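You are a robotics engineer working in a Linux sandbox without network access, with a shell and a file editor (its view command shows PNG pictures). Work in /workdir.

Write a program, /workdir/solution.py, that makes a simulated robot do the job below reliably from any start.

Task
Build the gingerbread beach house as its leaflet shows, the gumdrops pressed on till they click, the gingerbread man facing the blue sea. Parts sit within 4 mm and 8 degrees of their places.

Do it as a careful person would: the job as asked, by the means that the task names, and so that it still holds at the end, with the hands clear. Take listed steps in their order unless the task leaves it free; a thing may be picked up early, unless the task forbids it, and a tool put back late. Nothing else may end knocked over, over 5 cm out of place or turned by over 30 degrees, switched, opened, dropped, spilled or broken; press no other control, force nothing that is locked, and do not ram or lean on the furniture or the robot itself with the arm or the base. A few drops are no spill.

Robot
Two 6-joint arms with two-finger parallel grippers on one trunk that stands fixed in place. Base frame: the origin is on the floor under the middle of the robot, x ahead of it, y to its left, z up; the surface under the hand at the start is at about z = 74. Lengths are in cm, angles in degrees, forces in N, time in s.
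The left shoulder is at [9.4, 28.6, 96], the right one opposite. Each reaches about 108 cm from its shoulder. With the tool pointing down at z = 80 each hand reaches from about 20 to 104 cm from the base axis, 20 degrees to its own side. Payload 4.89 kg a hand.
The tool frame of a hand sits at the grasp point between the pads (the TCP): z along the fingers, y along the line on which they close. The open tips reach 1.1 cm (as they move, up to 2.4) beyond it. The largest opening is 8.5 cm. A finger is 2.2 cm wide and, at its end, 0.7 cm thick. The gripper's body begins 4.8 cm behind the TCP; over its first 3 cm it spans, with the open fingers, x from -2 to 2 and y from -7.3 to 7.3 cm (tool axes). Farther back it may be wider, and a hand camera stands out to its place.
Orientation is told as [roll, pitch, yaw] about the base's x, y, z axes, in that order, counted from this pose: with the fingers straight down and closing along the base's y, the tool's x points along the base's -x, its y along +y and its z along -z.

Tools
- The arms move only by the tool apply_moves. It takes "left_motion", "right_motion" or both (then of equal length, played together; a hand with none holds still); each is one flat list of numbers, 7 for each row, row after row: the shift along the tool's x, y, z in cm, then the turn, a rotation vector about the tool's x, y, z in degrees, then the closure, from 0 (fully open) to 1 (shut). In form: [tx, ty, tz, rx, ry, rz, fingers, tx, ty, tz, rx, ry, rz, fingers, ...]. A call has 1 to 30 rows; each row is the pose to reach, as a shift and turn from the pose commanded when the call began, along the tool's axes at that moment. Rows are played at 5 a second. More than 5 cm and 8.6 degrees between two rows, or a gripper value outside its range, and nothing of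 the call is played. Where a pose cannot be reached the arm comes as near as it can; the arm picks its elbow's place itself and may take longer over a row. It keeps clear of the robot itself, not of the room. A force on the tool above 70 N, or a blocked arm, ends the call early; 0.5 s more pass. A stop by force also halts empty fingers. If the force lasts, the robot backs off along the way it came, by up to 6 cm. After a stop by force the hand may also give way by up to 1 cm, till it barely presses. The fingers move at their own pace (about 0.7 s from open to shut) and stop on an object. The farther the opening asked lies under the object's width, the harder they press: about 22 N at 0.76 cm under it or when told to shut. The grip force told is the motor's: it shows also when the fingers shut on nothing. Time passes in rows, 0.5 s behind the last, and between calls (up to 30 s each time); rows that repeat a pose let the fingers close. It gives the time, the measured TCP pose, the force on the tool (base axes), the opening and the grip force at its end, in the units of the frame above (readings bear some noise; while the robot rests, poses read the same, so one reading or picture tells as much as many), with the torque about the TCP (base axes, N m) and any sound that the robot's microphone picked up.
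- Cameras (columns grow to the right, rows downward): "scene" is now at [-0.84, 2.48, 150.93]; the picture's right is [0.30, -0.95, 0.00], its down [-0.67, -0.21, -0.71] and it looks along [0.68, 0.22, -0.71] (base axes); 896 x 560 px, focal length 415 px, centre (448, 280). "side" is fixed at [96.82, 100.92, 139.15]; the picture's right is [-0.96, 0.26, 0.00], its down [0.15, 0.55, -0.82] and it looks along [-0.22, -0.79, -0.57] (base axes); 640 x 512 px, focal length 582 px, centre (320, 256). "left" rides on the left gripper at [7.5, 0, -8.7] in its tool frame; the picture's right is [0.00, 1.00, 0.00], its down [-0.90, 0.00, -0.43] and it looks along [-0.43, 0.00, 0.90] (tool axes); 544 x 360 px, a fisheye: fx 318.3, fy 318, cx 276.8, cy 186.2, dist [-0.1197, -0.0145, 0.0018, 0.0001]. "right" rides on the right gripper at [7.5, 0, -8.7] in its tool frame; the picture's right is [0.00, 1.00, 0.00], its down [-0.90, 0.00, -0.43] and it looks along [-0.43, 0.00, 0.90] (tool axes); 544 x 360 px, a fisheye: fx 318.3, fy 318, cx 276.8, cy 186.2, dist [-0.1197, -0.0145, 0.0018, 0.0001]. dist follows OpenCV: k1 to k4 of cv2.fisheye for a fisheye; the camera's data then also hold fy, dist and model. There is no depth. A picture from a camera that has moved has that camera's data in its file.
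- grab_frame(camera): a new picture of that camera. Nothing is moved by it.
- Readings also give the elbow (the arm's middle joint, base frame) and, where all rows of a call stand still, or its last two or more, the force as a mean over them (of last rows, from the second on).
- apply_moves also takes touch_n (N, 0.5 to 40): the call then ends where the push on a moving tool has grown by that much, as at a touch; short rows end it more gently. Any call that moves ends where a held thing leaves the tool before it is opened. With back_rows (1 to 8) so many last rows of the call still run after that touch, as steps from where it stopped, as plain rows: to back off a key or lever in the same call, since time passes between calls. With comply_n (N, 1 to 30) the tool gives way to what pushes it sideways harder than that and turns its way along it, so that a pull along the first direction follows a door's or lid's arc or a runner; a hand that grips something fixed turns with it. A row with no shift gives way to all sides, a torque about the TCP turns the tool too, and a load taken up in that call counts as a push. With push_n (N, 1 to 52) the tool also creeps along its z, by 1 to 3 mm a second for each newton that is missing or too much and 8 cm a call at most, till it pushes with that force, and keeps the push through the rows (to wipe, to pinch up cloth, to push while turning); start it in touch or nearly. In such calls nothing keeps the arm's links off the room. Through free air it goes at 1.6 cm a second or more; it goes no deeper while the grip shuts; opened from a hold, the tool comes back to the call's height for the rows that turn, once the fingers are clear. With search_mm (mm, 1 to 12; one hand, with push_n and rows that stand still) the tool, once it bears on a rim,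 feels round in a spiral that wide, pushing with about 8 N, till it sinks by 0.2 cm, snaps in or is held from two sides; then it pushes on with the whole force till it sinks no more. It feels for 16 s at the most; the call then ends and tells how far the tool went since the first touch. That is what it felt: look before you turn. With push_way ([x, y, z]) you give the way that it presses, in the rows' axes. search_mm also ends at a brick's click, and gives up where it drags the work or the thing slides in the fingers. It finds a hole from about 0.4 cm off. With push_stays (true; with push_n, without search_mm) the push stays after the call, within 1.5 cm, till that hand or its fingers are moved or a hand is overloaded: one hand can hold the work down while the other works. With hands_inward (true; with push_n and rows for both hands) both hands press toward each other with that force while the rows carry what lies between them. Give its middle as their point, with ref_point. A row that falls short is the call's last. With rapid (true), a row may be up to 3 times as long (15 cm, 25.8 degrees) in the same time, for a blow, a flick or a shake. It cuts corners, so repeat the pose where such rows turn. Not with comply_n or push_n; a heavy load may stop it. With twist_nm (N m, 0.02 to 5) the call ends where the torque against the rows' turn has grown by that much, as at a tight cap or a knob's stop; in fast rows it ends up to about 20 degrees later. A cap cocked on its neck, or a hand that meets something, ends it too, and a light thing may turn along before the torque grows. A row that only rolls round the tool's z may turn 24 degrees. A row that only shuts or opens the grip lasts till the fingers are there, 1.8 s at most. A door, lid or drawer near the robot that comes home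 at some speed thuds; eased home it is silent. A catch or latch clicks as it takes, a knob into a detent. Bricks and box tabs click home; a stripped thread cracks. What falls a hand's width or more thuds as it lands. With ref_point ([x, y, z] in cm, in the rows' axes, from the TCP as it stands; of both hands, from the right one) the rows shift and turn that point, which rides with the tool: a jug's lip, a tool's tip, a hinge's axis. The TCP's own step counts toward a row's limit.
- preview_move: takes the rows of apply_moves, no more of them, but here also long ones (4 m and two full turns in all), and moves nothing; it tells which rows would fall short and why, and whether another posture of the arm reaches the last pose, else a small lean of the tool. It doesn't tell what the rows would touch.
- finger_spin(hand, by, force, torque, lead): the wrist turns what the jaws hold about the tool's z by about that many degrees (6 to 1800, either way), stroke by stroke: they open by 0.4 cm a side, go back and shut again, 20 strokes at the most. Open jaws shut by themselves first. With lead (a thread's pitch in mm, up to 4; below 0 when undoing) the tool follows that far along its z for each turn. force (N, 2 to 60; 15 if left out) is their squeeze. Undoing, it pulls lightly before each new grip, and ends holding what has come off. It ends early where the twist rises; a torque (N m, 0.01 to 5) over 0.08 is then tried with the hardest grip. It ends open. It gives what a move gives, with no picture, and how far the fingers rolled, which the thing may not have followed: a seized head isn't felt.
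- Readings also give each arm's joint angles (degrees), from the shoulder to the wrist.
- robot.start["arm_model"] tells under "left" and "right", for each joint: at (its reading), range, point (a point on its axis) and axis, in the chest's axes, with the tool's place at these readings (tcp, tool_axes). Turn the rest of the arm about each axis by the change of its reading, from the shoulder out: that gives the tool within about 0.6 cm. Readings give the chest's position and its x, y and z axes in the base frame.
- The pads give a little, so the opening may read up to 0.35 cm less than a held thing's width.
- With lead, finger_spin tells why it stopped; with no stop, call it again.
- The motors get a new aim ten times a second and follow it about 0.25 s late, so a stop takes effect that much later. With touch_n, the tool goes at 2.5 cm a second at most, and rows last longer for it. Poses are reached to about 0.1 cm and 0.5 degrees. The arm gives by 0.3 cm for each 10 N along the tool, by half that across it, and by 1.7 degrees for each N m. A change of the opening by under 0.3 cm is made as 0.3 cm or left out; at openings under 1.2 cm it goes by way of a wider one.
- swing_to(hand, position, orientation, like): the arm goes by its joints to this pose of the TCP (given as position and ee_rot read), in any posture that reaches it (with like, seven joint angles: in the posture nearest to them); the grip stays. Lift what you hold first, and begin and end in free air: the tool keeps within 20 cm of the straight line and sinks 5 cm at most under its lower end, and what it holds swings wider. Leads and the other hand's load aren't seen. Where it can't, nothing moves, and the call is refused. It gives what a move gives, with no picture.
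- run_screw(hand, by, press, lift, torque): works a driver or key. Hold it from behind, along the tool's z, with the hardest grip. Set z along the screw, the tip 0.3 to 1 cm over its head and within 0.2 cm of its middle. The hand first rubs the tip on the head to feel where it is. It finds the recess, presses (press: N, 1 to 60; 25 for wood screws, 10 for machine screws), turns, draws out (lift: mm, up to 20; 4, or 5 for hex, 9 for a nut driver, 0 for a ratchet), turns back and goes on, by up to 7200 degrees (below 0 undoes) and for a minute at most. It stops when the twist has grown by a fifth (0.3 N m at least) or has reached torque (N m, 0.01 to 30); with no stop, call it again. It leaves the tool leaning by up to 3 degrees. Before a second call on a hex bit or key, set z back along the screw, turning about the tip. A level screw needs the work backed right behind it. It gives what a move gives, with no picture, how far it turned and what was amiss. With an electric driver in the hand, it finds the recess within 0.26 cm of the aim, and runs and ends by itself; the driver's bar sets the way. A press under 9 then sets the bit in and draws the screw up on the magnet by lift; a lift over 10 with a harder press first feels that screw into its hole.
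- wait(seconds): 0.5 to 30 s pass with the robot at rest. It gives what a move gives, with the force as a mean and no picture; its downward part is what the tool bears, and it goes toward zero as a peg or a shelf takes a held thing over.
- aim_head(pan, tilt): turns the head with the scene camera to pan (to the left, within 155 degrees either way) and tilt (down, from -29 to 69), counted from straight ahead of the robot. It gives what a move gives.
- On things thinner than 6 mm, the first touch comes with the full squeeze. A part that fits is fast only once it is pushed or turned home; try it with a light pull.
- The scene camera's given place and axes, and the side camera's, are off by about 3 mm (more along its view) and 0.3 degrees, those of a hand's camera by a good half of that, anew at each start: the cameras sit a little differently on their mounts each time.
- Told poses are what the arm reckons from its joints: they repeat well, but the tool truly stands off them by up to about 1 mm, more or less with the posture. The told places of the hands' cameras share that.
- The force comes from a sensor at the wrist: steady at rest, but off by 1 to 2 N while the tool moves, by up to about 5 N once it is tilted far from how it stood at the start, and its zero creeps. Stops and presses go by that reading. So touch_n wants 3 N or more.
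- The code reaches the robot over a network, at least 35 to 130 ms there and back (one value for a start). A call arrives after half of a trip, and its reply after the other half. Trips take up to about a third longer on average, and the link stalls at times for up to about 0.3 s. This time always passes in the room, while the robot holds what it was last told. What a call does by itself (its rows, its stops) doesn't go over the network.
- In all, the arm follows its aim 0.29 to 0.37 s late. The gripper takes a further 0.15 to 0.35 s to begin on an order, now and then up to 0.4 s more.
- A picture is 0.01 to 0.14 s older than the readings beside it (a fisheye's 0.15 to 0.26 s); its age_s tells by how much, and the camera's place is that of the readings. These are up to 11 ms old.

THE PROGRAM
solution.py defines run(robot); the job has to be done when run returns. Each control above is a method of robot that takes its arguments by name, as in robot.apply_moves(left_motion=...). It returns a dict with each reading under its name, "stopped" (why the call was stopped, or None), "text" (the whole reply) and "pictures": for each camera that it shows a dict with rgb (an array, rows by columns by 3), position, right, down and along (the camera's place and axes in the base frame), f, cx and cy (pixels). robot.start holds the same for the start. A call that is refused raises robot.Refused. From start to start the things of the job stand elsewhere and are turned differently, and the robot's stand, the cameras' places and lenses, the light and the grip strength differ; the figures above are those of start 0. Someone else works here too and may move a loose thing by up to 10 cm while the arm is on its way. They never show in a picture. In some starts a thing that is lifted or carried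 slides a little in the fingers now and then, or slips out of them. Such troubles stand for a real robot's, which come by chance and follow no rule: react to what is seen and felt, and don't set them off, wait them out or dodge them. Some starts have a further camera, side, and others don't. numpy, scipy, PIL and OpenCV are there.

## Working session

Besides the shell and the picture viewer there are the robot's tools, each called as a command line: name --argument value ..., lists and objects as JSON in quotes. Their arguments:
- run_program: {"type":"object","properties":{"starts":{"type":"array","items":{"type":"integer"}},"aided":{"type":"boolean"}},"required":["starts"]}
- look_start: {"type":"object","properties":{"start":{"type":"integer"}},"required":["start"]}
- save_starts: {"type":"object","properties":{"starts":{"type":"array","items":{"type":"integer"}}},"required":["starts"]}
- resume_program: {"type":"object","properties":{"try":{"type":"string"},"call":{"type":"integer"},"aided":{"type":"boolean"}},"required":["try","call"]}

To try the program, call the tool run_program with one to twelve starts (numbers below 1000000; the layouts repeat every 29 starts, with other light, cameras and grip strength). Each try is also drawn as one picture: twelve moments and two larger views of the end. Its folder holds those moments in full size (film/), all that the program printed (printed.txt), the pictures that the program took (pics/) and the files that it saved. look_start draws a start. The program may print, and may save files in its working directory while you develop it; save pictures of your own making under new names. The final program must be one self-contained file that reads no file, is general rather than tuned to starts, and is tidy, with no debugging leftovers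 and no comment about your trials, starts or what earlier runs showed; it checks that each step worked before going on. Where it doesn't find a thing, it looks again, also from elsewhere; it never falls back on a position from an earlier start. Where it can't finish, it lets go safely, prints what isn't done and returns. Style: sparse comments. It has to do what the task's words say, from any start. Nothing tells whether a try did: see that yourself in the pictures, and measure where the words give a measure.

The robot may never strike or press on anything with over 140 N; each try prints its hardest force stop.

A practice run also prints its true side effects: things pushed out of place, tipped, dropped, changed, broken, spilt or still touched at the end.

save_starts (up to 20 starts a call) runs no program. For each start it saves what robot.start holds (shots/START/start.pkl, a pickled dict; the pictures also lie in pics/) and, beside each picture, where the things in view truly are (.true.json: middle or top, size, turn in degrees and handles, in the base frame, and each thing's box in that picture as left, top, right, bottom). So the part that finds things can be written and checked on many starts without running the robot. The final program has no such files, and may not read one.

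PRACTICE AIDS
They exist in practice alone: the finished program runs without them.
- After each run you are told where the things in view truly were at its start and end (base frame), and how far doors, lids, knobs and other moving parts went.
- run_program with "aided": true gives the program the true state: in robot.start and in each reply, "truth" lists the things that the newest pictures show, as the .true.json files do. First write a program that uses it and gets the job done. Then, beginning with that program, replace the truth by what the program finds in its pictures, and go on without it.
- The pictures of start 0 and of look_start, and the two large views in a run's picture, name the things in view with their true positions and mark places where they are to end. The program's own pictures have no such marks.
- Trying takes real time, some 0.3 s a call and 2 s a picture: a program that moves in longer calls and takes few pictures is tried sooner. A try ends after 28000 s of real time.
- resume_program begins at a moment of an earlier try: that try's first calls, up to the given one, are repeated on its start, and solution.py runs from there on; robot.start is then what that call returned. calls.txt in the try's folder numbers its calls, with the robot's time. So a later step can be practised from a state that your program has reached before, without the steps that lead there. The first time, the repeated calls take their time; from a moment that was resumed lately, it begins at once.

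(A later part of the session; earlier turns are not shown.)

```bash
    """Something went wrong that a new try may put right."""


class Trouble(Exception):
    """The job cannot go on."""


class Part:
    """A part where it was last seen; below floor it is hidden in its holder or seat."""

    def __init__(self, kind, pose, share, floor):
        self.kind, self.pose, self.share, self.floor = kind, pose, share, floor
        self.home = pose if floor else None
        self.step, self.lost = None, False

    def cloud(self):
        return apply(self.pose, self.kind.cloud)

    def middle(self):
        return apply(self.pose, self.kind.middle)

    def sunk(self):
        return max(self.floor - self.cloud()[:, 2].min(), 0)


class Workshop:
    """Knows where things are and moves the hand among them."""

    def __init__(self, robot):
        self.robot = robot
        self.hand = Hand(robot, "left")
        self.mount = inverse(self.hand.pose) @ View(robot.start["pictures"]["left"]).told
        self.fix, self.balance = np.eye(4), 1.0
        self.ground = 74.9
        self.board = self.mat = self.held = self.in_hand = None
        self.parts, self.fixed, self.clutter = [], [np.zeros((1, 3))], np.zeros((0, 3))

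    def things(self, but=None):
        return np.concatenate(self.fixed + [part.cloud() for part in self.parts if part is not but and not part.lost])

    def floor(self, points):
        return self.ground - MAT * (outside_by(self.mat, points) > 0.1)

    def site(self, but, spots, rise):
        return Site(self.things(but), self.clutter, self.floor, np.array(spots), rise)

    # ---- moving

    def room_check(self):
        """A test of whether the hand and its load have room at a pose."""
        things, opening = self.things(self.held), max(self.hand.opening, self.hand.width)
        cloud = np.concatenate([things, self.clutter])
        tree = cKDTree(cloud)
        load = apply(self.in_hand, self.held.kind.cloud[::3]) if self.held else np.zeros((0, 3))

        def clear(pose):
            carried = apply(pose, load)
            return (min(height_over(pose, opening, self.ground)) > 1.0 and clearances(pose, opening, cloud).min() > 1.0
                    and wrist_room(pose, things[::4], self.ground + 4) > 0 and (carried[:, 2] > self.ground + 1.5).all()
                    and np.isinf(tree.query(carried, distance_upper_bound=1.5)[0]).all())

        return clear

    def go(self, poses, **options):
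        """Follows the poses; any stop is a setback."""
        done = self.hand.follow(poses, **options)
        self.check_hold()
        if not done:
            raise Setback("the hand was stopped on its way")

    def check_hold(self):
        if self.held and not self.hand.holds():
            part, self.held = self.held, None
            part.pose, part.lost = self.hand.pose @ self.in_hand, True
            raise Setback(f"the {part.kind.name} left the fingers")

    def travel(self, goal):
        """Goes up, across and down, no higher than the things on the way call for."""
        start, clear = self.hand.pose, self.room_check()
        for lift in np.arange(0, 27, 1.5):
            level = min(start[2, 3], goal[2, 3]) + lift
            first, last = (within_reach(shifted(pose, max(level - pose[2, 3], 0) * UP)) for pose in (start, goal))
            if all(clear(within_reach(pose)) for pose in between(first, last, 1.5)):
                break
        rise = between(start, first, 3) if difference(start, first)[0] > 0.01 else []
        self.go(rise + [within_reach(pose) for pose in between(first, last, 4)] + between(last, goal, 2.5) + [goal])

    # ---- looking

    def snap(self):
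        view = View(self.robot.grab_frame(camera="left")["pictures"]["left"], self.balance)
        view.pose = view.told @ self.fix
        view.hide_fingers(view.told @ inverse(self.mount), self.hand.width)
        return view

    def look_from(self, pose):
        clear = self.room_check()
        for _ in range(20):
            pose = within_reach(pose)
            if clear(pose):
                break
            pose = shifted(pose, UP)
        self.travel(pose)
        return self.snap()

    def look_at(self, point, yaw, distance, tilt=0):
        """Takes a picture with the camera aimed at the point."""
        for more in range(0, 22, 3):
            pose = tool((0, 0, 0), yaw, tilt + more * np.sign(np.cos(np.radians(yaw))))
            pose = shifted(pose, point - apply(pose @ self.mount, (0, 0, distance)))
            if reachable(pose, 0.5):
                break
        return self.look_from(pose)

    def beside(self, pose):
        """A pose some way to the side, for a second view of what lies under this one."""
        clear = self.room_check()
        sides = [shifted(pose @ frame((0, y, 0)), 2 * UP) for y in (-8, 8)]
        return min(sides, key=lambda side: (not reachable(side), not clear(side), difference(side, self.hand.pose)[0]))

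    def find_board(self):
        """Finds the mat and the board, and calibrates the hand's camera on the board."""
        Hand(self.robot, "right").move(tool((40, -40, 110), 0))
        self.travel(tool((40, 55, 110), 0))
        scene = Slices([View(self.robot.grab_frame(camera="scene")["pictures"]["scene"])], frame((75, 20, 0)), 100, 120, 0.5)
        self.mat = scene.mat(self.ground)
        scene.free[outside_by(self.mat, scene.points) > 0] = 0
        lying = frame((0, 0, self.ground + BOARD.stand))
        board = scene.find(BOARD, lying)[0][1]
        views = [self.look_at(apply(board, (3.6, -0.8, 0)), yaw, distance, tilt) for yaw, distance, tilt in (
            (100, 24, 0), (55, 23, -10), (5, 23, 0), (-45, 22, -15), (-45, 27, 15), (-100, 23, 0), (-150, 24, -10))]
        sand = apply(board, np.insert(np.mgrid[-3:3:0.5, -3:3:0.5].reshape(2, -1).T, 2, 0, 1))
        self.balance = SAND / np.median([pick(view.rgb, view.project(sand)) for view in views], axis=(0, 1, 2))
        for view in views:
            view.rgb *= self.balance
        board = Slices(views, board, 44, 36).find(BOARD, lying)[0][1]
        board = refine(BOARD.openings, board, views, freedom(1.5, (0, 0, 5)), 1.2)[0]
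        self.board, self.fix, share = calibrate(board, views)
        self.ground = self.board[2, 3] - BOARD.stand
        self.fixed = [apply(self.board, BOARD.cloud)]
        log('board', self.board[:3, 3], heading(self.board), self.fix[:3, 3], share)
        return views

    def scan_mat(self, views=()):
        """Looks the whole mat over from three directions."""
        sides = np.roll(self.mat, -1, 0) - self.mat
        lengths = np.linalg.norm(sides, axis=1)
        long = sides[lengths.argmax()]
        centre = frame((*self.mat.mean(0), self.ground), np.degrees(np.arctan2(long[1], long[0])))
        if centre[0, 1] < 0:
            centre = centre @ frame(yaw=180)
        length, width, views = lengths.max(), lengths.min(), list(views)
        spots = [(0.4, 0.25, 0), (0.35, -0.3, 0), (0.1, -0.1, 0), (-0.25, -0.25, 0)]
        spots += [(x, y, 90) for y, order in ((0.25, 1), (-0.25, -1)) for x in np.linspace(0.4, -0.4, 5)[::order]]
        spots += [(0.42, -0.25, 180), (0.3, 0.25, 180), (0.05, -0.3, 180), (-0.3, -0.35, 180), (-0.35, -0.05, 180), (-0.3, 0.2, 180)]
        for x, y, turn in spots:
            views.append(self.look_at(apply(centre, (x * length, y * width, 0)), (heading(centre) + turn + 180) % 360 - 180, 29))
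        return Slices(views, centre, length + 14, width + 14), length, width

    def sightings(self, kind, slices, rests, count):
        """The likeliest parts of a kind in the slices that are not known yet; rests pairs poses with floors."""
        matches = [(*match, floor) for rest, floor in rests for match in slices.find(kind, rest, count + 3)]
        rated = []
        for score, pose, floor in sorted(matches, key=lambda match: -match[0])[:count + 1 + 2 * len(rests)]:
            views = nearest_views(slices.views, apply(pose, kind.middle), 7)
            if len(views) >= 2:
                pose, share = settle(kind, pose, views, floor)
                rated.append((score * share ** 2, Part(kind, pose, share, floor)))
        log('sightings', kind.name, [(round(float(m), 2), round(float(p.share), 2)) for m, p in rated])
        found = []
        for merit, part in sorted(rated, key=lambda entry: -entry[0]):
            known = [other for other in self.parts + found if other.kind is kind and not other.lost]
            if part.share > 0.5 and all(np.linalg.norm(other.middle() - part.middle()) > 1.2 + kind.girth for other in known):
                found.append(part)
        if kind is MAN:
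            for part in found[:count]:
                part.pose = face_forward(part.pose, nearest_views(slices.views, part.middle(), 14))
                part.home = part.pose if part.floor else None
        return found[:count]

    def as_packed(self, kind):
        return frame((0, 0, self.ground + kind.stand)), 0.0 if kind.holder is None else self.ground + min(HOLDER + 0.15, kind.top + 0.4)

    def survey(self, views):
        """Finds the parts of the kit and what stands round the mat."""
        slices, length, width = self.scan_mat(views)
        self.mat = slices.mat(self.ground)
        slices.free[outside_by(self.mat, slices.points) > 6] = 0
        slices.exclude(self.fixed[0])
        for kind in (DECK, ROOF, PALM, GABLE, WALL, SURFBOARD, TRUNK, MAN, STILT, RIDGE, RED_DROP, GREEN_DROP):
            for part in self.sightings(kind, slices, [self.as_packed(kind)], sum(step.kind is kind for step in STEPS)):
                log('found', kind.name, part.share, unkit(part.pose[:3, 3]), heading(part.pose), leaning(part.pose))
                self.parts.append(part)
                slices.exclude(part.cloud())
                if part.home is not None:
                    self.fixed.append(apply(part.home, kind.holder))
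        self.map_clutter(Slices(slices.views, slices.centre, length + 40, width + 40, 1.0), width)

    def map_clutter(self, slices, width):
        """Whatever is not bare table beside and behind the mat counts as tall."""
        for part in self.parts:
            slices.exclude(part.cloud(), 2.0)
        behind = apply(inverse(slices.centre), slices.points)[..., 1] > 3 - width / 2
        taken = (slices.cut("sand", self.ground - MAT) < 0.45) & (outside_by(self.mat, slices.points) > 1)
        depth = ndimage.distance_transform_edt(ndimage.binary_opening(taken & behind & (slices.free > 0), iterations=2))
        self.clutter = np.concatenate([
            slices.points[(depth >= ring) & (depth < ring + 1.2)] * [1, 1, 0] + (self.ground + height) * UP
            for height in range(0, 33, 2) for ring in [max(1, (height - 6) / 2.5)]])

    def search(self, kind, part=None):
        """Looks for a missing part: round where it last was, then all over the mat."""
        self.hand.opening = FULL_OPENING
        levels = [self.ground - MAT, self.ground, self.board[2, 3]]
        if any(other.kind is DECK and other.step for other in self.parts):
            levels.append(self.board[2, 3] + FLOOR)
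        rests = [(shifted(rest, level * UP), 0.0) for rest in kind.rests() for level in levels]
        if kind.holder is not None:
            rests.append(self.as_packed(kind))
        found, views = [], []
        if part:
            spot = np.array([*part.middle()[:2], self.ground + 1])
            ways = [(70, 0), (15, 10), (-15, -15), (-70, 0), (-125, 0)]
            views = [self.look_at(spot, yaw, 28, tilt) for yaw, tilt in ways[::1 if tool_angles(self.hand.pose)[0] > -30 else -1]]
            found = self.sightings(kind, Slices(views, frame(spot), 44, 44), rests, 1)
        found = found or self.sightings(kind, self.scan_mat(views)[0], rests, 1)
        if not found:
            raise Trouble(f"the {kind.name} is nowhere to be seen")
        if part:
            self.parts.remove(part)
            found[0].home = part.home
        log('refound', kind.name, found[0].share, unkit(found[0].middle()), heading(found[0].pose), leaning(found[0].pose))
        self.parts.append(found[0])


E
cat > src/60_build.py <<'E'
# ---------------------------------------------------------------- building

PECKS = [(0, 0), (0.13, 0), (-0.13, 0), (0.07, 0.12), (-0.07, -0.12), (-0.07, 0.12), (0.07, -0.12), (0.26, 0), (-0.26, 0),
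         (0.2, 0.13), (-0.2, -0.13), (-0.2, 0.13), (0.2, -0.13), (0, 0.24), (0, -0.24), (0.4, 0), (-0.4, 0)]


class Builder(Workshop):
    """Carries the leaflet's steps out."""

    def base_of(self, step):
        return next((part for part in self.parts if part.kind is step.base and part.step), None)

    def frame_of(self, step):
        """The board's frame as the part that carries this step tells it."""
        base = self.base_of(step)
        if base is None:
            return self.board
        if base.kind is DECK:
            told = base.pose @ inverse(base.step.place)
            return frame((*told[:2, 3], self.board[2, 3]), heading(self.board) + (heading(told) - heading(self.board) + 90) % 180 - 90)
        top = (0, 0, base.kind.top)
        return shifted(self.board, (apply(base.pose, top) - apply(self.board @ base.step.place, top)) * [1, 1, 0])

    # ---- planning

    def plan(self, part, places, rim, options=None):
        here = self.site(part, [part.middle()], part.sunk() + 0.5)
        there = self.site(part, [place[:3, 3] for place in places], rim + 1.2)
        return best_grasp(options or grasps(part.kind, part.pose), part.kind.cloud, part.pose, places, here, there)

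    def free_places(self, part, pose):
        """Roomy places on the mat, within easy reach, for a part that lies as in pose."""
        kind = part.kind
        rest = kind.rests()[0 if pose[2, 2] > 0.6 else -1]
        if pose[2, 2] <= 0.6:
            rest = rest @ frame(yaw=np.degrees(np.arctan2(pose[2, 0], pose[2, 1])))
        tree = cKDTree(self.things(part)[:, :2])
        outline = kind.cloud[::len(kind.cloud) // 60 + 1]
        grid = itertools.product(*(np.arange(lo, hi, 2.5) for lo, hi in zip(self.mat.min(0), self.mat.max(0))))
        rated = []
        for spot in (spot for spot in grid if outside_by(self.mat, np.array(spot)) < -2):
            for yaw in range(0, 360, 30):
                place = frame((*spot, self.ground), yaw) @ rest
                points = apply(place, outline)
                room = min(tree.query(points[:, :2])[0].min(), 2 - outside_by(self.mat, points).max(), 4.0)
                far = np.linalg.norm(place[:2, 3] - SHOULDER[:2])
                if room > 0.8:
                    rated.append((max(far - 80, 0) / 8 + np.linalg.norm(place[:2, 3] - pose[:2, 3]) / 25 - room, place))
        return [place for _, place in sorted(rated, key=lambda entry: entry[0])[:36]]

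    # ---- handling

    def fetch(self, part, grasp, width):
        """Looks closely at a part, grips it and lifts it clear."""
        hand, kind = self.hand, part.kind
        over = apply(grasp, [(0, 0, tip_depth(width))])[0]
        over = ((over - kind.cloud) @ grasp[:3, 2])[np.linalg.norm(kind.cloud - over, axis=1) < 4].max()
        hand.opening = max(width + SPARE, 3.5)
        hover = within_reach(backed(part.pose @ grasp, over + 3))
        views = [self.look_from(self.beside(hover))]
        self.travel(hover)
        views.append(self.snap())
        level = leaning(part.pose) < 2
        pose, share = refine(kind.shapes, part.pose, views, freedom((0.3, 0.3, 0.1), (0.2, 0.2, 2) if level else 3),
                             0.35, frame(part.middle()), part.floor)
        log('relook', share, agreement(kind, pose, views[-1], part.floor), part.share, pose[:3, 3] - part.pose[:3, 3], rotation_vector(pose @ inverse(part.pose)))
        if min(share, agreement(kind, pose, views[-1], part.floor)) < 0.68 * part.share:
            part.lost = True
            raise Setback(f"the {kind.name} is not where it was")
        part.pose, goal = pose, pose @ grasp
        hand.opening = width + SPARE
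        self.go(between(hand.pose, backed(goal, over + 0.8), 1.5) + [backed(goal, over + 0.8)])
        hand.follow([backed(goal, by) for by in np.arange(over + 0.3, 0, -0.5)] + [goal] * 2, touch_n=5)
        log('at grasp', (goal - hand.pose)[:3, 3])
        if difference(hand.pose, goal)[0] < 0.35:
            hand.grip(max(width - kind.squeeze, 0))
        if not (hand.holds() and abs(hand.width - width + 0.1) < 0.3) or hand.stopped:
            part.lost = True
            raise Setback(f"the fingers missed the {kind.name}")
        self.held, self.in_hand = part, inverse(hand.pose) @ part.pose
        self.in_hand[1, 3] = inverse(grasp)[1, 3]
        log.watch = kind.name
        top = shifted(hand.pose, (part.sunk() + 0.5) * UP)
        part.floor, clear = 0.0, within_reach(backed(top, BACK))
        self.go(between(hand.pose, top, 0.6) + between(top, clear, 1.5))

    def hover_over(self, place, rim):
        """Carries the held part over its place and measures anew how it sits in the fingers."""
        kind = self.held.kind
        self.travel(within_reach(backed(shifted(place @ inverse(self.in_hand), (rim + 1.2) * UP), BACK)))
        view = self.snap()
        if kind.girth > 2:
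            carried = view.told @ inverse(self.mount)
            pose, share = refine(kind.shapes, carried @ self.in_hand, [view], freedom((0.3, 0.08, 0.3), (0.7, 3, 0.7)),
                                 0.6, carried @ frame((0, 0, 2)))
            log('in hand', share, (inverse(carried) @ pose - self.in_hand)[:3, 3], rotation_vector(inverse(carried) @ pose @ inverse(self.in_hand)))
            if share > 0.55:
                self.in_hand = inverse(carried) @ pose
        return view

    def lower(self, place, rim):
        """Feels the held part down into its place; gives how far short it stopped, or None on the rim."""
        hand = self.hand
        seat = place @ inverse(self.in_hand)
        ahead = unit(np.cross(seat[:3, 1], UP))
        entered = max(min(rim, 2.4) - 0.35, 0.3) if rim else np.inf

        def sink(offset, start, end, step, first=()):
            heights = np.linspace(start, end, int((start - end) / step) + 2)
            hand.follow([*first] + [shifted(seat, offset + height * UP) for height in heights], touch_n=4)
            self.check_hold()
            return hand.pose[2, 3] - seat[2, 3]

        self.go(between(hand.pose, shifted(seat, (rim + 1.2) * UP), 0.5), touch_n=6)
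        short, blocks = sink(0, rim + 1.0, rim + 0.3, 0.25), 0
        for along, across in PECKS:
            offset = along * ahead + across * np.cross(UP, ahead)
            if along or across:
                raised, before = shifted(hand.pose, 0.4 * UP), short
                short = sink(offset, short + 0.4, -0.4, 0.2, [raised, raised])
                blocks += short > before + 0.2
                short = min(short, before) if short > before + 0.2 else short
            elif not hand.stopped:
                short = sink(offset, short, -0.4 * (rim > 0 or self.held.kind is not RIDGE), 0.2)
            log('short', (along, across), short, (hand.pose - seat)[:2, 3])
            if short < entered or blocks >= 2:
                return short
        self.go(between(hand.pose, shifted(seat, (rim + 1.2) * UP), 0.5))
        return None

    def release(self, place, floor):
        hand, part = self.hand, self.held
        tips = apply(hand.pose, (0, 0, tip_depth(hand.width)))
        part.pose, part.floor, self.held = place, floor, None
        log.watch = None
        cloud = part.cloud()
        over = ((tips - cloud) @ hand.pose[:3, 2])[np.linalg.norm(cloud - tips, axis=1) < 4].max(initial=0)
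        hand.grip(hand.width + 0.1 + SPARE)
        clear = backed(hand.pose, over + 3)
        self.go([within_reach(pose) for pose in between(hand.pose, clear, 1.2) + [clear] * 2])

    def put_aside(self):
        """Puts the held part back in its holder or down on the mat."""
        part = self.held
        pose = self.hand.pose @ self.in_hand
        for places, rim in (([] if part.home is None else [part.home @ turn for turn in turns(part.kind)], HOLDER),
                            (self.free_places(part, pose), 0)):
            if places:
                site = self.site(part, [place[:3, 3] for place in places], rim + 1.2)
                cost, place = min(((site.cost(place @ inverse(self.in_hand), self.hand.width + SPARE), place) for place in places),
                                  key=lambda entry: entry[0])
                if cost < np.inf and self.set_down(place, rim):
                    return
        raise Trouble(f"there is no place to put the {part.kind.name} down")

    def set_down(self, place, rim):
        self.hover_over(place, rim)
        if self.lower(place, rim) is None:
            return False
        self.release(place, self.as_packed(self.held.kind)[1] if rim else 0.0)
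        return True

    def press(self, part, forces):
        """Presses on a part's top with the shut fingers, harder till it clicks; gives how high it then stands."""
        hand = self.hand
        top = apply(part.pose, (0, 0, part.kind.top))
        site = self.site(part, [top], 1.5)
        poses = [tool(top, yaw, tilt) @ frame((0, 0, -tip_depth(0))) for yaw in range(-180, 180, 15) for tilt in TILTS[:7]]
        goal = min(poses, key=lambda pose: site.cost(pose, 0.0) + np.linalg.norm(tool_angles(pose) - tool_angles(hand.pose)) / 90)
        hand.opening = 0.0
        self.travel(shifted(goal, (part.sunk() + 1.5 if len(forces) == 1 else 2.0) * UP))
        hand.move(shifted(goal, -0.4 * UP), step=0.25, touch_n=4)
        for force in forces:
            if hand.stopped is None and force == forces[0] or "snap" in hand.heard:
                break
            hand.push_down(force)
        height = hand.pose[2, 3] - goal[2, 3]
        log('pressed', height, hand.heard)
        hand.opening = 3.5
        self.go(between(hand.pose, shifted(hand.pose, UP), 0.5)[:2] + [within_reach(shifted(hand.pose, up * UP)) for up in (2.5, 4, 4, 4)])
        return height

    def inspect(self, part, place):
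        """Fits a placed part in two views; gives the share found and how far it is off its place."""
        kind = part.kind
        views = [self.snap(), self.look_from(self.beside(self.hand.pose))]
        pose, share = refine(kind.shapes, place, views, freedom(0.4, (3, 3, 3 if kind.symmetry else 0)), 0.5,
                             frame(apply(place, kind.middle)), part.floor)
        shift, turn = np.linalg.norm(apply(pose, kind.middle) - apply(place, kind.middle)), difference(place, pose)[1]
        log('placed', share, (apply(pose, kind.middle) - apply(place, kind.middle)) @ self.board[:3, :3], rotation_vector(pose @ inverse(place)) @ self.board[:3, :3])
        if share > 0.6:
            part.pose, part.share = pose, share
        return share, shift, turn

    # ---- the steps

    def choose(self, step):
        """The free part that is easiest to bring to the step's place, with its plan."""
        for part in [part for part in self.parts if part.lost]:
            self.search(part.kind, part)
        if not any(part.kind is step.kind and not part.step for part in self.parts):
            self.search(step.kind)
        places = [shifted(self.frame_of(step) @ step.place, step.drop * UP) @ turn for turn in turns(step.kind)]
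        plans = [(part, self.plan(part, places, step.rim)) for part in self.parts if part.kind is step.kind and not part.step]
        return min(plans, key=lambda entry: entry[1][0])

    def rearrange(self, part):
        """Moves a part that cannot go straight to its place into its holder or onto a free spot."""
        kind = part.kind
        tries = [(self.free_places(part, part.pose), 0, grasps(kind, part.pose) + end_grasps(kind, part.pose))]
        if part.home is not None and leaning(part.pose) > 45:
            tries.insert(0, ([part.home @ turn for turn in turns(kind) + [frame(yaw=180)]], HOLDER, None))
        for places, rim, options in tries:
            _, grasp, width, place = self.plan(part, places, rim, options) if places else (0, None, 0, None)
            if grasp is not None:
                log('\nSTEP rearrange', kind.name, unkit(part.middle()), unkit(place[:3, 3]), tool_angles(part.pose @ grasp), tool_angles(place @ grasp))
                self.fetch(part, grasp, width)
                if not self.set_down(place, rim):
                    raise Setback(f"the {kind.name} did not go into its holder")
                return
        raise Trouble(f"the {kind.name} cannot be gripped where it lies")

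    def attempt(self, step):
        """Tries a step once; tells whether it is done."""
        kind = step.kind
        part, (cost, grasp, width, place) = self.choose(step)
        if grasp is None:
            self.rearrange(part)
            return False
        log('\nSTEP', kind.name, cost, unkit(part.pose[:3, 3]), tool_angles(part.pose @ grasp), tool_angles(place @ grasp))
        self.fetch(part, grasp, width)
        self.hand.heard = ""
        view = self.hover_over(place, step.rim)
        if step.base is BOARD:
            board, share = refine(BOARD.openings, self.board, [view], freedom((0.05, 0.05, 0), (0, 0, 0.1)), 0.25, frame(place[:3, 3]))
            log('board again', share, (board @ inverse(self.board) @ place - place)[:3, 3])
            if share > 0.4:
                place = board @ inverse(self.board) @ place
        short = self.lower(place, step.rim)
        if short is None:
            raise Setback(f"the {kind.name} did not go into its place")
        place = shifted(place, -step.drop * UP)
        self.release(place, place[2, 3] + kind.cloud[:, 2].min() + step.rim * (step.base is BOARD or kind is GABLE) * (kind is not DECK) - 0.01)
        if kind in (RED_DROP, GREEN_DROP):
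            self.press(part, (12, 18, 26, 36, 48))
        elif step.rim and abs(short) > 0.3:
            self.press(part, (6,))
        self.inspect(part, place)
        part.step = step
        return True

    def recover(self):
        """Frees the hand after a setback."""
        hand = self.hand
        if self.held:
            hand.move(within_reach(shifted(hand.pose, 2 * UP)), step=0.5, touch_n=8)
            self.check_hold()
            self.put_aside()
        else:
            hand.grip(max(hand.opening, hand.width + SPARE))
            hand.move(within_reach(backed(hand.pose, 4)), step=1.0)

    def build(self):
        self.survey(self.find_board())
        for step in STEPS:
            upset = False
            for _ in range(7):
                try:
                    if upset:
                        self.recover()
                    upset = False
                    if self.attempt(step):
                        break
                except Setback as why:
                    print(f"Trying again: {why}.")
                    log('SETBACK', why)
                    upset = True
            else:
                raise Trouble(f"the {step.kind.name} would not go into its place")


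E
cat > exp/log.py <<'E'
import time,traceback
LOG=open('log.txt','w')
def fmt(x):
    if isinstance(x,(list,tuple)) and x and all(isinstance(a,(float,np.floating)) for a in x): x=np.array(x)
    return str((np.round(x,2)+0.).tolist()).replace(' ','') if isinstance(x,(np.ndarray,np.floating,float)) else str(x)
def log(*a):
    LOG.write(' '.join(map(fmt,a))+'\n');LOG.flush()
log.watch=None
def kit(u,v,z):
    k=np.sqrt(.5);return np.array([80-k*u+k*v,25-k*u-k*v,z])
def unkit(X):
    k=np.sqrt(.5);X=np.asarray(X,float);return np.stack([-k*(X[...,0]-80)-k*(X[...,1]-25),k*(X[...,0]-80)-k*(X[...,1]-25),X[...,2]],-1)
class Spy:
    def __init__(s,r):
        s.r=r;s.start=r.start;s.Refused=r.Refused;s.n=0;s.truth=r.start.get('truth',[]);s.t0=time.time();s.pics=0
    def __getattr__(s,k):
        def f(**kw):
            o=getattr(s.r,k)(**kw);s.n+=1
            T=o.get('truth') or []
            if T: s.truth=T
            if k=='grab_frame':
                s.pics+=1;log(f'  #{s.n} pic',kw['camera'],s.pics);return o
            side='right' if 'right_motion' in kw else 'left'
            rows=len(kw.get(side+'_motion',[]))//7;x=''
            if log.watch and T:
                roll,pitch,yaw=o[side+'_ee_rot'];P=frame(o[side+'_position'],yaw,pitch,roll)@DOWNWARD
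                C=[t for t in T if log.watch.split()[-1] in t['name']]
                if C:
                    t=min(C,key=lambda t:np.linalg.norm(t['centre']-P[:3,3]));x=f"held {fmt(apply(inverse(P),t['centre']))} y{t['yaw']-round(yaw):.0f} t{t['tilt']}"
            st=o['stopped'] or ''
            st='TOUCH'+st.split()[3] if 'changed by as much' in st else st[:90]
            log(f'  #{s.n} t{o["clock"]:.0f}/{time.time()-s.t0:.0f}',side[0]*(side=='right')+str(rows),''.join(f'{a[0]}{b}' for a,b in kw.items() if 'motion' not in a and a!='push_way'),unkit(o[side+'_position']),'F',np.round(o.get(side+'_mean force',o[side+'_force']),1),'w',o[side+'_grip_width'],o[side+'_finger_force'],st,'HEARD '+str(o['heard']) if 'heard' in o else '',x)
            return o
        return f
E
cat > exp/run1.py <<'E'
def run(robot):
    robot=Spy(robot);b=Builder(robot)
    try: b.build()
    except Trouble as e: log('TROUBLE',e);print('TROUBLE',e)
    except Exception: log(traceback.format_exc());raise
    b.travel(tool((60,25,105),-45));robot.grab_frame(camera='scene')
    for t in robot.truth: log('END',t['name'],unkit(t['centre'])-[-5.55,9.32,0],t['yaw'],t['tilt'])
E
cat exp/fake.py
```

```text
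# planner dry run on saved detections
import sys,os;sys.path.insert(0,'/workdir');sys.path.insert(0,'/workdir/exp')
from off import *
import solution as S
cal=pickle.load(open('exp/cal.pkl','rb'))
K={k.name:k for k,_,_ in S.STEPS}
for s in map(int,sys.argv[1:]):
    b=S.Builder.__new__(S.Builder);b.board,fix=cal[s];b.ground=b.board[2,3]-1.6
    b.parts=[S.Part(K[n],P) for n,P in pickle.load(open(f'exp/found{s}.pkl','rb'))]
    b.fixed=[apply(b.board,BOARD.cloud)]+[apply(p.pose,p.kind.holder) for p in b.parts if p.kind.holder is not None]
    V=views(f'runs/008_start{s}',b.board)
    for v in V: v.pose=v.told@fix
    c=b.board@frame((4,-9.3,0));b.mat=Slices(V,c,84,48).mat(b.ground);b.map_surroundings(Slices(V,c,110,74,1.0));out=[];t=time.time()
    for kind,place,depth in S.STEPS:
        (cost,g,w,goal),p=min([(b.plan(p,place,depth),p) for p in b.parts if p.kind is kind and p.place is None],key=lambda e:e[0][0])
        if g is None: out.append(kind.name+' NONE');goal=b.board@place
        else: out.append(f"{kind.name[:5]} {cost:.1f} {np.round(tool_angles(p.pose@g)[:2]).astype(int).tolist()}>{np.round(tool_angles(goal@g)[:2]).astype(int).tolist()}")
        if kind is S.MAN and os.environ.get('DBG'):
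            for t_ in (20,32,38,44,50):
              for yw in (0,180):
                G=S.grasp_pose(kind.band,.6,yw,t_*(1 if yw else -1));print(t_,yw,np.round(np.min([S.clearances(shifted(b.board@place@G,l*UP),1.8,b.obstacles(p)) for l in (0,1.5,3,5,7.5)],0),1),np.round(S.clearances(p.pose@G,1.8,b.obstacles(p)),1),np.round(posture(b.board@place@G)))
        p.pose=goal;p.place=place
    print(s,len(b.surroundings),round(time.time()-t),' | '.join(out))
```

```bash
cd /workdir && wc -l src/*.py exp/*.py && cat src/00_geom.py src/10_models.py
```

```text
   72 src/00_geom.py
  215 src/10_models.py
  157 src/20_motion.py
  313 src/30_vision.py
  105 src/40_plan.py
  238 src/50_task.py
  281 src/60_build.py
    9 exp/a1.py
   44 exp/a2.py
   13 exp/a3.py
   21 exp/a4.py
   12 exp/a5.py
   36 exp/col.py
   23 exp/fake.py
   13 exp/g1.py
   34 exp/log.py
   30 exp/off.py
    7 exp/run1.py
   19 exp/scan.py
   22 exp/survey.py
   11 exp/t1.py
   30 exp/t2.py
   11 exp/t3.py
    9 exp/t4.py
   15 exp/t5.py
   18 exp/t6.py
   29 exp/t7.py
   29 exp/t8.py
 1816 total
"""Builds the gingerbread beach house with the left arm, guided by that hand's camera."""
import itertools

import cv2
import numpy as np
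from scipy import ndimage
from scipy.spatial import cKDTree
from scipy.spatial.transform import Rotation

# ---------------------------------------------------------------- geometry (cm, degrees, 4x4 poses)

UP = np.array([0.0, 0.0, 1.0])
DOWNWARD = np.diag([-1.0, 1.0, -1.0, 1.0])


def frame(at=(0, 0, 0), yaw=0.0, pitch=0.0, roll=0.0):
    pose = np.eye(4)
    pose[:3, :3] = Rotation.from_euler("xyz", [roll, pitch, yaw], degrees=True).as_matrix()
    pose[:3, 3] = at
    return pose


def twist(vector):
    """The pose of a shift (cm) followed by a rotation vector (radians)."""
    pose = np.eye(4)
    pose[:3, :3] = Rotation.from_rotvec(vector[3:6]).as_matrix()
    pose[:3, 3] = vector[:3]
    return pose


def inverse(pose):
    return np.linalg.inv(pose)


def apply(pose, points):
    return np.asarray(points) @ pose[:3, :3].T + pose[:3, 3]


def shifted(pose, by):
    pose = pose.copy()
    pose[:3, 3] += by
    return pose


def unit(vectors):
    return vectors / np.maximum(np.linalg.norm(vectors, axis=-1, keepdims=True), 1e-9)


def rotation_vector(pose):
    return Rotation.from_matrix(pose[:3, :3]).as_rotvec(degrees=True)


def difference(a, b):
    """Distance and angle between two poses."""
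    step = inverse(a) @ b
    return np.linalg.norm(step[:3, 3]), np.linalg.norm(rotation_vector(step))


def heading(pose):
    return np.degrees(np.arctan2(pose[1, 0], pose[0, 0]))


def leaning(pose):
    """Angle between the pose's z axis and the vertical line."""
    return np.degrees(np.arccos(min(abs(pose[2, 2]), 1.0)))


def tool(at, yaw, tilt=0.0):
    """A tool pose whose fingers point down, leaning by tilt toward the direction yaw."""
    return frame(at, yaw, -tilt) @ DOWNWARD


# ---------------------------------------------------------------- the kit


class Prism:
    """A solid between two rings of corners."""

    def __init__(self, first, second, colour):
        self.rings = np.array([first, second], float)
        self.colour = colour
        a, b = self.rings
        cap = unit(np.cross(a, np.roll(a, -1, 0)).sum(0))
        if cap @ (b - a).mean(0) < 0:
            self.rings, cap = self.rings[:, ::-1], -cap
        a, b = self.rings
        self.cap = cap
        self.sides = unit(np.cross(np.roll(a, -1, 0) - a, b - a))

    def contour(self, eye, spacing):
        """Points of the outline as seen from eye, with the edge's direction and its outward side."""
        a, b = self.rings
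        sides, before = self.sides, np.roll(self.sides, 1, 0)
        front = ((eye - a) * sides).sum(1) > 0
        edges = [(a, b, sides + before, front != np.roll(front, 1))]
        for ring, cap in ((a, -self.cap), (b, self.cap)):
            edges.append((ring, np.roll(ring, -1, 0), sides + cap, front != ((eye - ring[0]) @ cap > 0)))
        start, end, out = (np.concatenate([edge[i][edge[3]] for edge in edges]) for i in range(3))
        return along_edges(start, end, out, spacing)

    def surface(self, spacing):
        a, b = (along_outline(ring, self.rings[0], spacing) for ring in self.rings)
        levels = np.linspace(0, 1, int(np.linalg.norm(b[0] - a[0]) / spacing) + 2)
        points = [a + (b - a) * level for level in levels]
        across = unit(a[1] - a[0])
        axes = np.array([across, np.cross(self.cap, across)])
        for ring in self.rings:
            flat = (ring - ring.mean(0)) @ axes.T
            grid = itertools.product(*(np.arange(lo, hi, spacing) for lo, hi in zip(flat.min(0), flat.max(0))))
            inside = [p for p in grid if cv2.pointPolygonTest(flat.astype(np.float32), p, True) > 0.1]
            points.append(np.reshape(inside, (-1, 2)) @ axes + ring.mean(0))
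        return np.concatenate(points)


class Dome:
    """A convex round solid, from the (radius, height) of its rings."""

    def __init__(self, profile, colour):
        self.colour = colour
        self.layers = [upright(circle(r), z, top, colour, narrow / r) for (r, z), (narrow, top) in zip(profile, profile[1:])]
        self.corners = np.concatenate([np.insert(circle(r), 2, z, 1) for r, z in profile])

    def contour(self, eye, spacing):
        rays = self.corners - eye
        axes = np.linalg.svd(rays.mean(0)[None])[2]
        flat = rays @ axes[1:].T / (rays @ axes[:1].T)
        ring = self.corners[cv2.convexHull(flat.astype(np.float32), returnPoints=False)[:, 0]]
        return along_edges(ring, np.roll(ring, -1, 0), ring - self.corners.mean(0), 2 * spacing)

    def surface(self, spacing):
        return np.concatenate([layer.surface(spacing) for layer in self.layers])


class Opening:
    """The rim of a hole or slot in a level face, seen from above."""

    colour = "shade"

    def __init__(self, outline, height):
        self.ring = np.insert(outline, 2, height, 1)

    def contour(self, eye, spacing):
        ring = self.ring if unit(eye - self.ring[0])[2] > 0.3 else self.ring[:0]
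        ahead = np.roll(ring, -1, 0)
        return along_edges(ring, ahead, np.cross(ahead - ring, UP), spacing)


def along_edges(start, end, out, spacing):
    counts = np.ceil(np.linalg.norm(end - start, axis=1) / spacing).astype(int)
    edge = np.repeat(np.arange(len(counts)), counts)
    share = (np.arange(len(edge)) - (np.cumsum(counts) - counts)[edge] + 0.5) / counts[edge]
    return start[edge] + (end - start)[edge] * share[:, None], unit(end - start)[edge], out[edge]


def along_outline(ring, gauge, spacing):
    counts = np.ceil(np.linalg.norm(np.roll(gauge, -1, 0) - gauge, axis=1) / spacing).astype(int)
    return np.concatenate([np.linspace(p, q, n, endpoint=False) for p, q, n in zip(ring, np.roll(ring, -1, 0), counts)])


def circle(radius, at=(0, 0), corners=20):
    angles = np.linspace(0, 2 * np.pi, corners, endpoint=False)
    return np.c_[np.cos(angles), np.sin(angles)] * radius + at


def rectangle(length, width, at=(0, 0)):
    return np.array([[1, 1], [-1, 1], [-1, -1], [1, -1]]) * [length / 2, width / 2] + at


def upright(outline, bottom, top, colour, taper=1.0):
    return Prism(np.insert(outline, 2, bottom, 1), np.insert(outline * taper, 2, top, 1), colour)


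def cookie(half, colour):
    """A flat cookie in the x-z plane, from the right half of its outline."""
    half = np.array(half, float)
    outline = np.concatenate([half, (half[half[:, 0] > 0] * [-1, 1])[::-1]])
    return Prism(np.insert(outline, 1, -0.3, 1), np.insert(outline, 1, 0.3, 1), colour)


class Kind:
    """A sort of part: its solids, its symmetry about z (0: round) and how it is gripped.

    widths maps the gripping directions to the width there (None: any direction); the pads
    cover the heights band; squeeze is how far under the width the fingers are sent; stand
    is its origin's height over the mat in the kit; cuts are the heights it is known by;
    flank is the height and width at which it is gripped when it has fallen over.
    """

    def __init__(self, name, solids, symmetry, widths, band, squeeze, stand, cuts, openings=(), holder=None, flank=None):
        self.name, self.solids, self.symmetry = name, solids, symmetry
        self.widths, self.band, self.squeeze = widths, band, squeeze
        self.stand, self.cuts, self.flank = stand, cuts, flank
        self.holder = holder and upright(rectangle(*holder), -stand, HOLDER - stand, "white").surface(0.4)
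        self.openings = list(openings)
        self.shapes = solids + self.openings
        self.cloud = np.concatenate([solid.surface(0.4) for solid in solids])
        low, high = self.cloud.min(0), self.cloud.max(0)
        self.middle, self.top, self.girth = (low + high) / 2, high[2], high[1]
        self.topples = bool(flank) or high[2] > 4 * high[1]

    def rests(self):
        """The ways it can rest on level ground, outside a holder."""
        standing = [frame((0, 0, -self.cloud[:, 2].min()))] if self.holder is None or not self.topples else []
        return standing + [frame((0, 0, self.girth), roll=90) @ frame(-self.middle)] * self.topples


class Step:
    """A step of the leaflet: a part's place on the board and the kind of part that carries it.

    rim is how far over its place the part meets its hole or pin (0: it just rests there);
    drop is how far over its place the fingers have to let it go.
    """

    def __init__(self, kind, place, base, rim, drop=0.0):
        self.kind, self.place, self.base, self.rim, self.drop = kind, place, base, rim, drop


def leaves():
    blade = np.array([[0.8, 0.3], [0.8, -0.3], [2.0, -0.8], [3.3, 0.0], [2.0, 0.8]])
    return [upright(blade @ frame(yaw=60 * i)[:2, :2].T, 0, 0.45, "green") for i in range(6)]


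def gumdrop(colour):
    solids = [Dome([(0.86, 0), (0.845, 0.92), (0.7, 1.36), (0.41, 1.65)], colour)]
    return Kind(colour + " gumdrop", solids, 0, {None: 1.75}, (0.25, 1.1), 0.45, 0.0, (0.5,), flank=(2.05, 1.75))


HOLDER, MAT = 1.15, 0.9
CORNERS = [(-5.7, 4.5), (-5.7, -4.5), (5.7, 4.5), (5.7, -4.5)]
FLAT = {0: 0.6, 180: 0.6}
STILT = Kind("stilt", [upright(circle(0.7), 0, 4.5, "candy"), upright(circle(0.275), 4.5, 6.0, "white")],
             0, {None: 1.4}, (2.3, 4.5), 0.7, 0.0, (3.2, 4.2), holder=(2.0, 2.0), flank=(4.1, 1.4))
DECK = Kind("deck", [upright(rectangle(14, 11.6), 0, 0.6, "brown"), upright(rectangle(2.8, 1.4), 0.6, 2.2, "dark")],
            2, {0: 1.4, 180: 1.4, 90: 2.8, 270: 2.8}, (0.85, 2.2), 0.8, 0.0, (0.5, 1.5),
            [Opening(circle(0.35, at, 12), 0.6) for at in CORNERS]
            + [Opening(rectangle(3.3, 0.68, (0, y)), 0.6) for y in (-2.8, 2.8)])
RED_DROP, GREEN_DROP = gumdrop("red"), gumdrop("green")
GABLE = Kind("gable", [cookie([(1.5, -0.9), (1.6, -0.6), (1.6, 0), (4.6, 0), (4.6, 2.4), (5.1, 4.6), (5.8, 5.3),
                               (5.45, 5.7), (5.05, 5.06), (3.5, 6.15), (3.5, 2.5), (2.85, 2.5), (2.85, 6.0),
                               (2.65, 6.75), (0, 8.6)], "brown")],
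             2, FLAT, (5.8, 8.2), 0.45, 1.1, (0.9, 1.9, 3.4, 5.4, 6.9), holder=(7.0, 2.0))
WALL = Kind("wall", [cookie([(2.35, 0), (2.45, 0.5), (2.45, 2.5), (3.15, 2.5), (3.15, 0.5), (3.25, 0), (4.2, 0),
                             (4.2, 5.5)], "brown")],
            2, FLAT, (3.4, 5.5), 0.45, 0.0, (3.0, 4.0, 5.0), holder=(4.2, 2.0))
ROOF = Kind("roof", [upright(rectangle(8.8, 5.9), 0, 0.5, "iced"), upright(circle(0.8), 0.5, 1.9, "yellow")],
            2, {None: 1.6}, (0.7, 1.9), 0.6, 0.0, (0.45, 1.3))
RIDGE = Kind("ridge", [Prism(np.insert(circle(0.45), 0, -4.4, 1), np.insert(circle(0.45), 0, 4.4, 1), "mint")],
             2, {0: 0.9, 180: 0.9}, (-0.5, 0.45), 0.28, 1.3, (0.0,), holder=(7.0, 1.8))
RIDGE.holder = RIDGE.holder[abs(RIDGE.holder[:, 0]) > 2.2]
TRUNK = Kind("palm trunk", [upright(circle(0.6), 0, 12.2, "bark"), upright(circle(0.275), 12.2, 13.4, "white")],
             0, {None: 1.2}, (8.8, 12.2), 0.6, 0.0, (3.0, 5.0, 8.0, 9.0, 11.0), holder=(1.9, 1.9), flank=(9.5, 1.2))
PALM = Kind("palm top", leaves() + [upright(circle(0.87), 0, 1.5, "dark")], 6, {None: 1.7}, (0.65, 1.5), 0.42,
            0.0, (0.4, 1.3), [Opening(circle(0.35, corners=12), 1.5)])
MAN = Kind("gingerbread man", [cookie([(0.8, -0.9), (0.9, 0), (1.55, 0), (1.5, 0.5), (0.9, 2.3), (1.0, 2.7), (1.9, 2.65),
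                                       (2.2, 3.0), (2.0, 3.55), (0.65, 3.95), (0.95, 4.4), (0.95, 4.95), (0.55, 5.45),
                                       (0, 5.6)], "brown")],
           1, FLAT, (3.2, 5.4), 0.45, 1.1, (0.9, 1.9, 3.2, 4.7), holder=(3.6, 1.9), flank=(4.85, 1.9))
SURFBOARD = Kind("surfboard", [cookie([(0.65, 0), (0.85, 1.35), (1.15, 2.85), (1.3, 3.85), (1.2, 4.85), (0.95, 5.85),
                                       (0.5, 6.85), (0, 7.5)], "blue")],
                 2, FLAT, (4.6, 7.0), 0.45, 0.0, (2.0, 3.0, 4.0, 5.0), holder=(3.4, 1.9), flank=(4.1, 2.6))

# The board's frame: under the middle of the house, on the sand; the sea lies toward -y.
PALM_HOLE, MAN_SLOT, SURF_SLOT = (12.6, 2.6), (13.4, -4.4), (9.6, -6.8)
SOCKET, FLOOR, APEX, PITCH = 1.2, 3.9, 12.5, 35.0
BOARD = Kind("board", [upright(rectangle(24.8, 14.2, (3.6, 0.9)), -1.6, 0, "sand"),
                       upright(rectangle(23.6, 2.0, (3.6, -7.4)), -1.6, 0, "blue")], 1, {}, None, 0, 1.6, (0.0,),
             [Opening(circle(0.74, at), 0) for at in CORNERS] + [Opening(circle(0.64, PALM_HOLE), 0)]
             + [Opening(rectangle(1.9, 0.68, MAN_SLOT), 0), Opening(rectangle(1.7, 0.68, SURF_SLOT), 0)])


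def roof_place(side):
    return frame((0, 0, APEX), 90 * side) @ frame(roll=PITCH) @ frame((0, -3.2, 0))


STEPS = (
    [Step(STILT, frame((*at, -SOCKET)), BOARD, SOCKET) for at in CORNERS]
    + [Step(DECK, frame((0, 0, FLOOR - 0.6)), BOARD, 1.5)]
    + [Step(RED_DROP if at[1] < 0 else GREEN_DROP, frame((*at, FLOOR)), DECK, 0.9) for at in CORNERS]
    + [Step(GABLE, frame((0, y, FLOOR)), DECK, 0.9) for y in (2.8, -2.8)]
    + [Step(WALL, frame((x, 0, FLOOR), 90), DECK, 6.6) for x in (-3.2, 3.2)]
    + [Step(ROOF, roof_place(side), DECK, 0) for side in (-1, 1)]
    + [Step(RIDGE, frame((0, 0, APEX + 0.5), 90), DECK, 0, drop=0.4)]
    + [Step(TRUNK, frame((*PALM_HOLE, -SOCKET)), BOARD, SOCKET), Step(PALM, frame((*PALM_HOLE, 11.0), 30), TRUNK, 1.2)]
    + [Step(MAN, frame((*MAN_SLOT, 0)), BOARD, 0.9), Step(SURFBOARD, frame((*SURF_SLOT, -SOCKET)), BOARD, SOCKET)]
)
```

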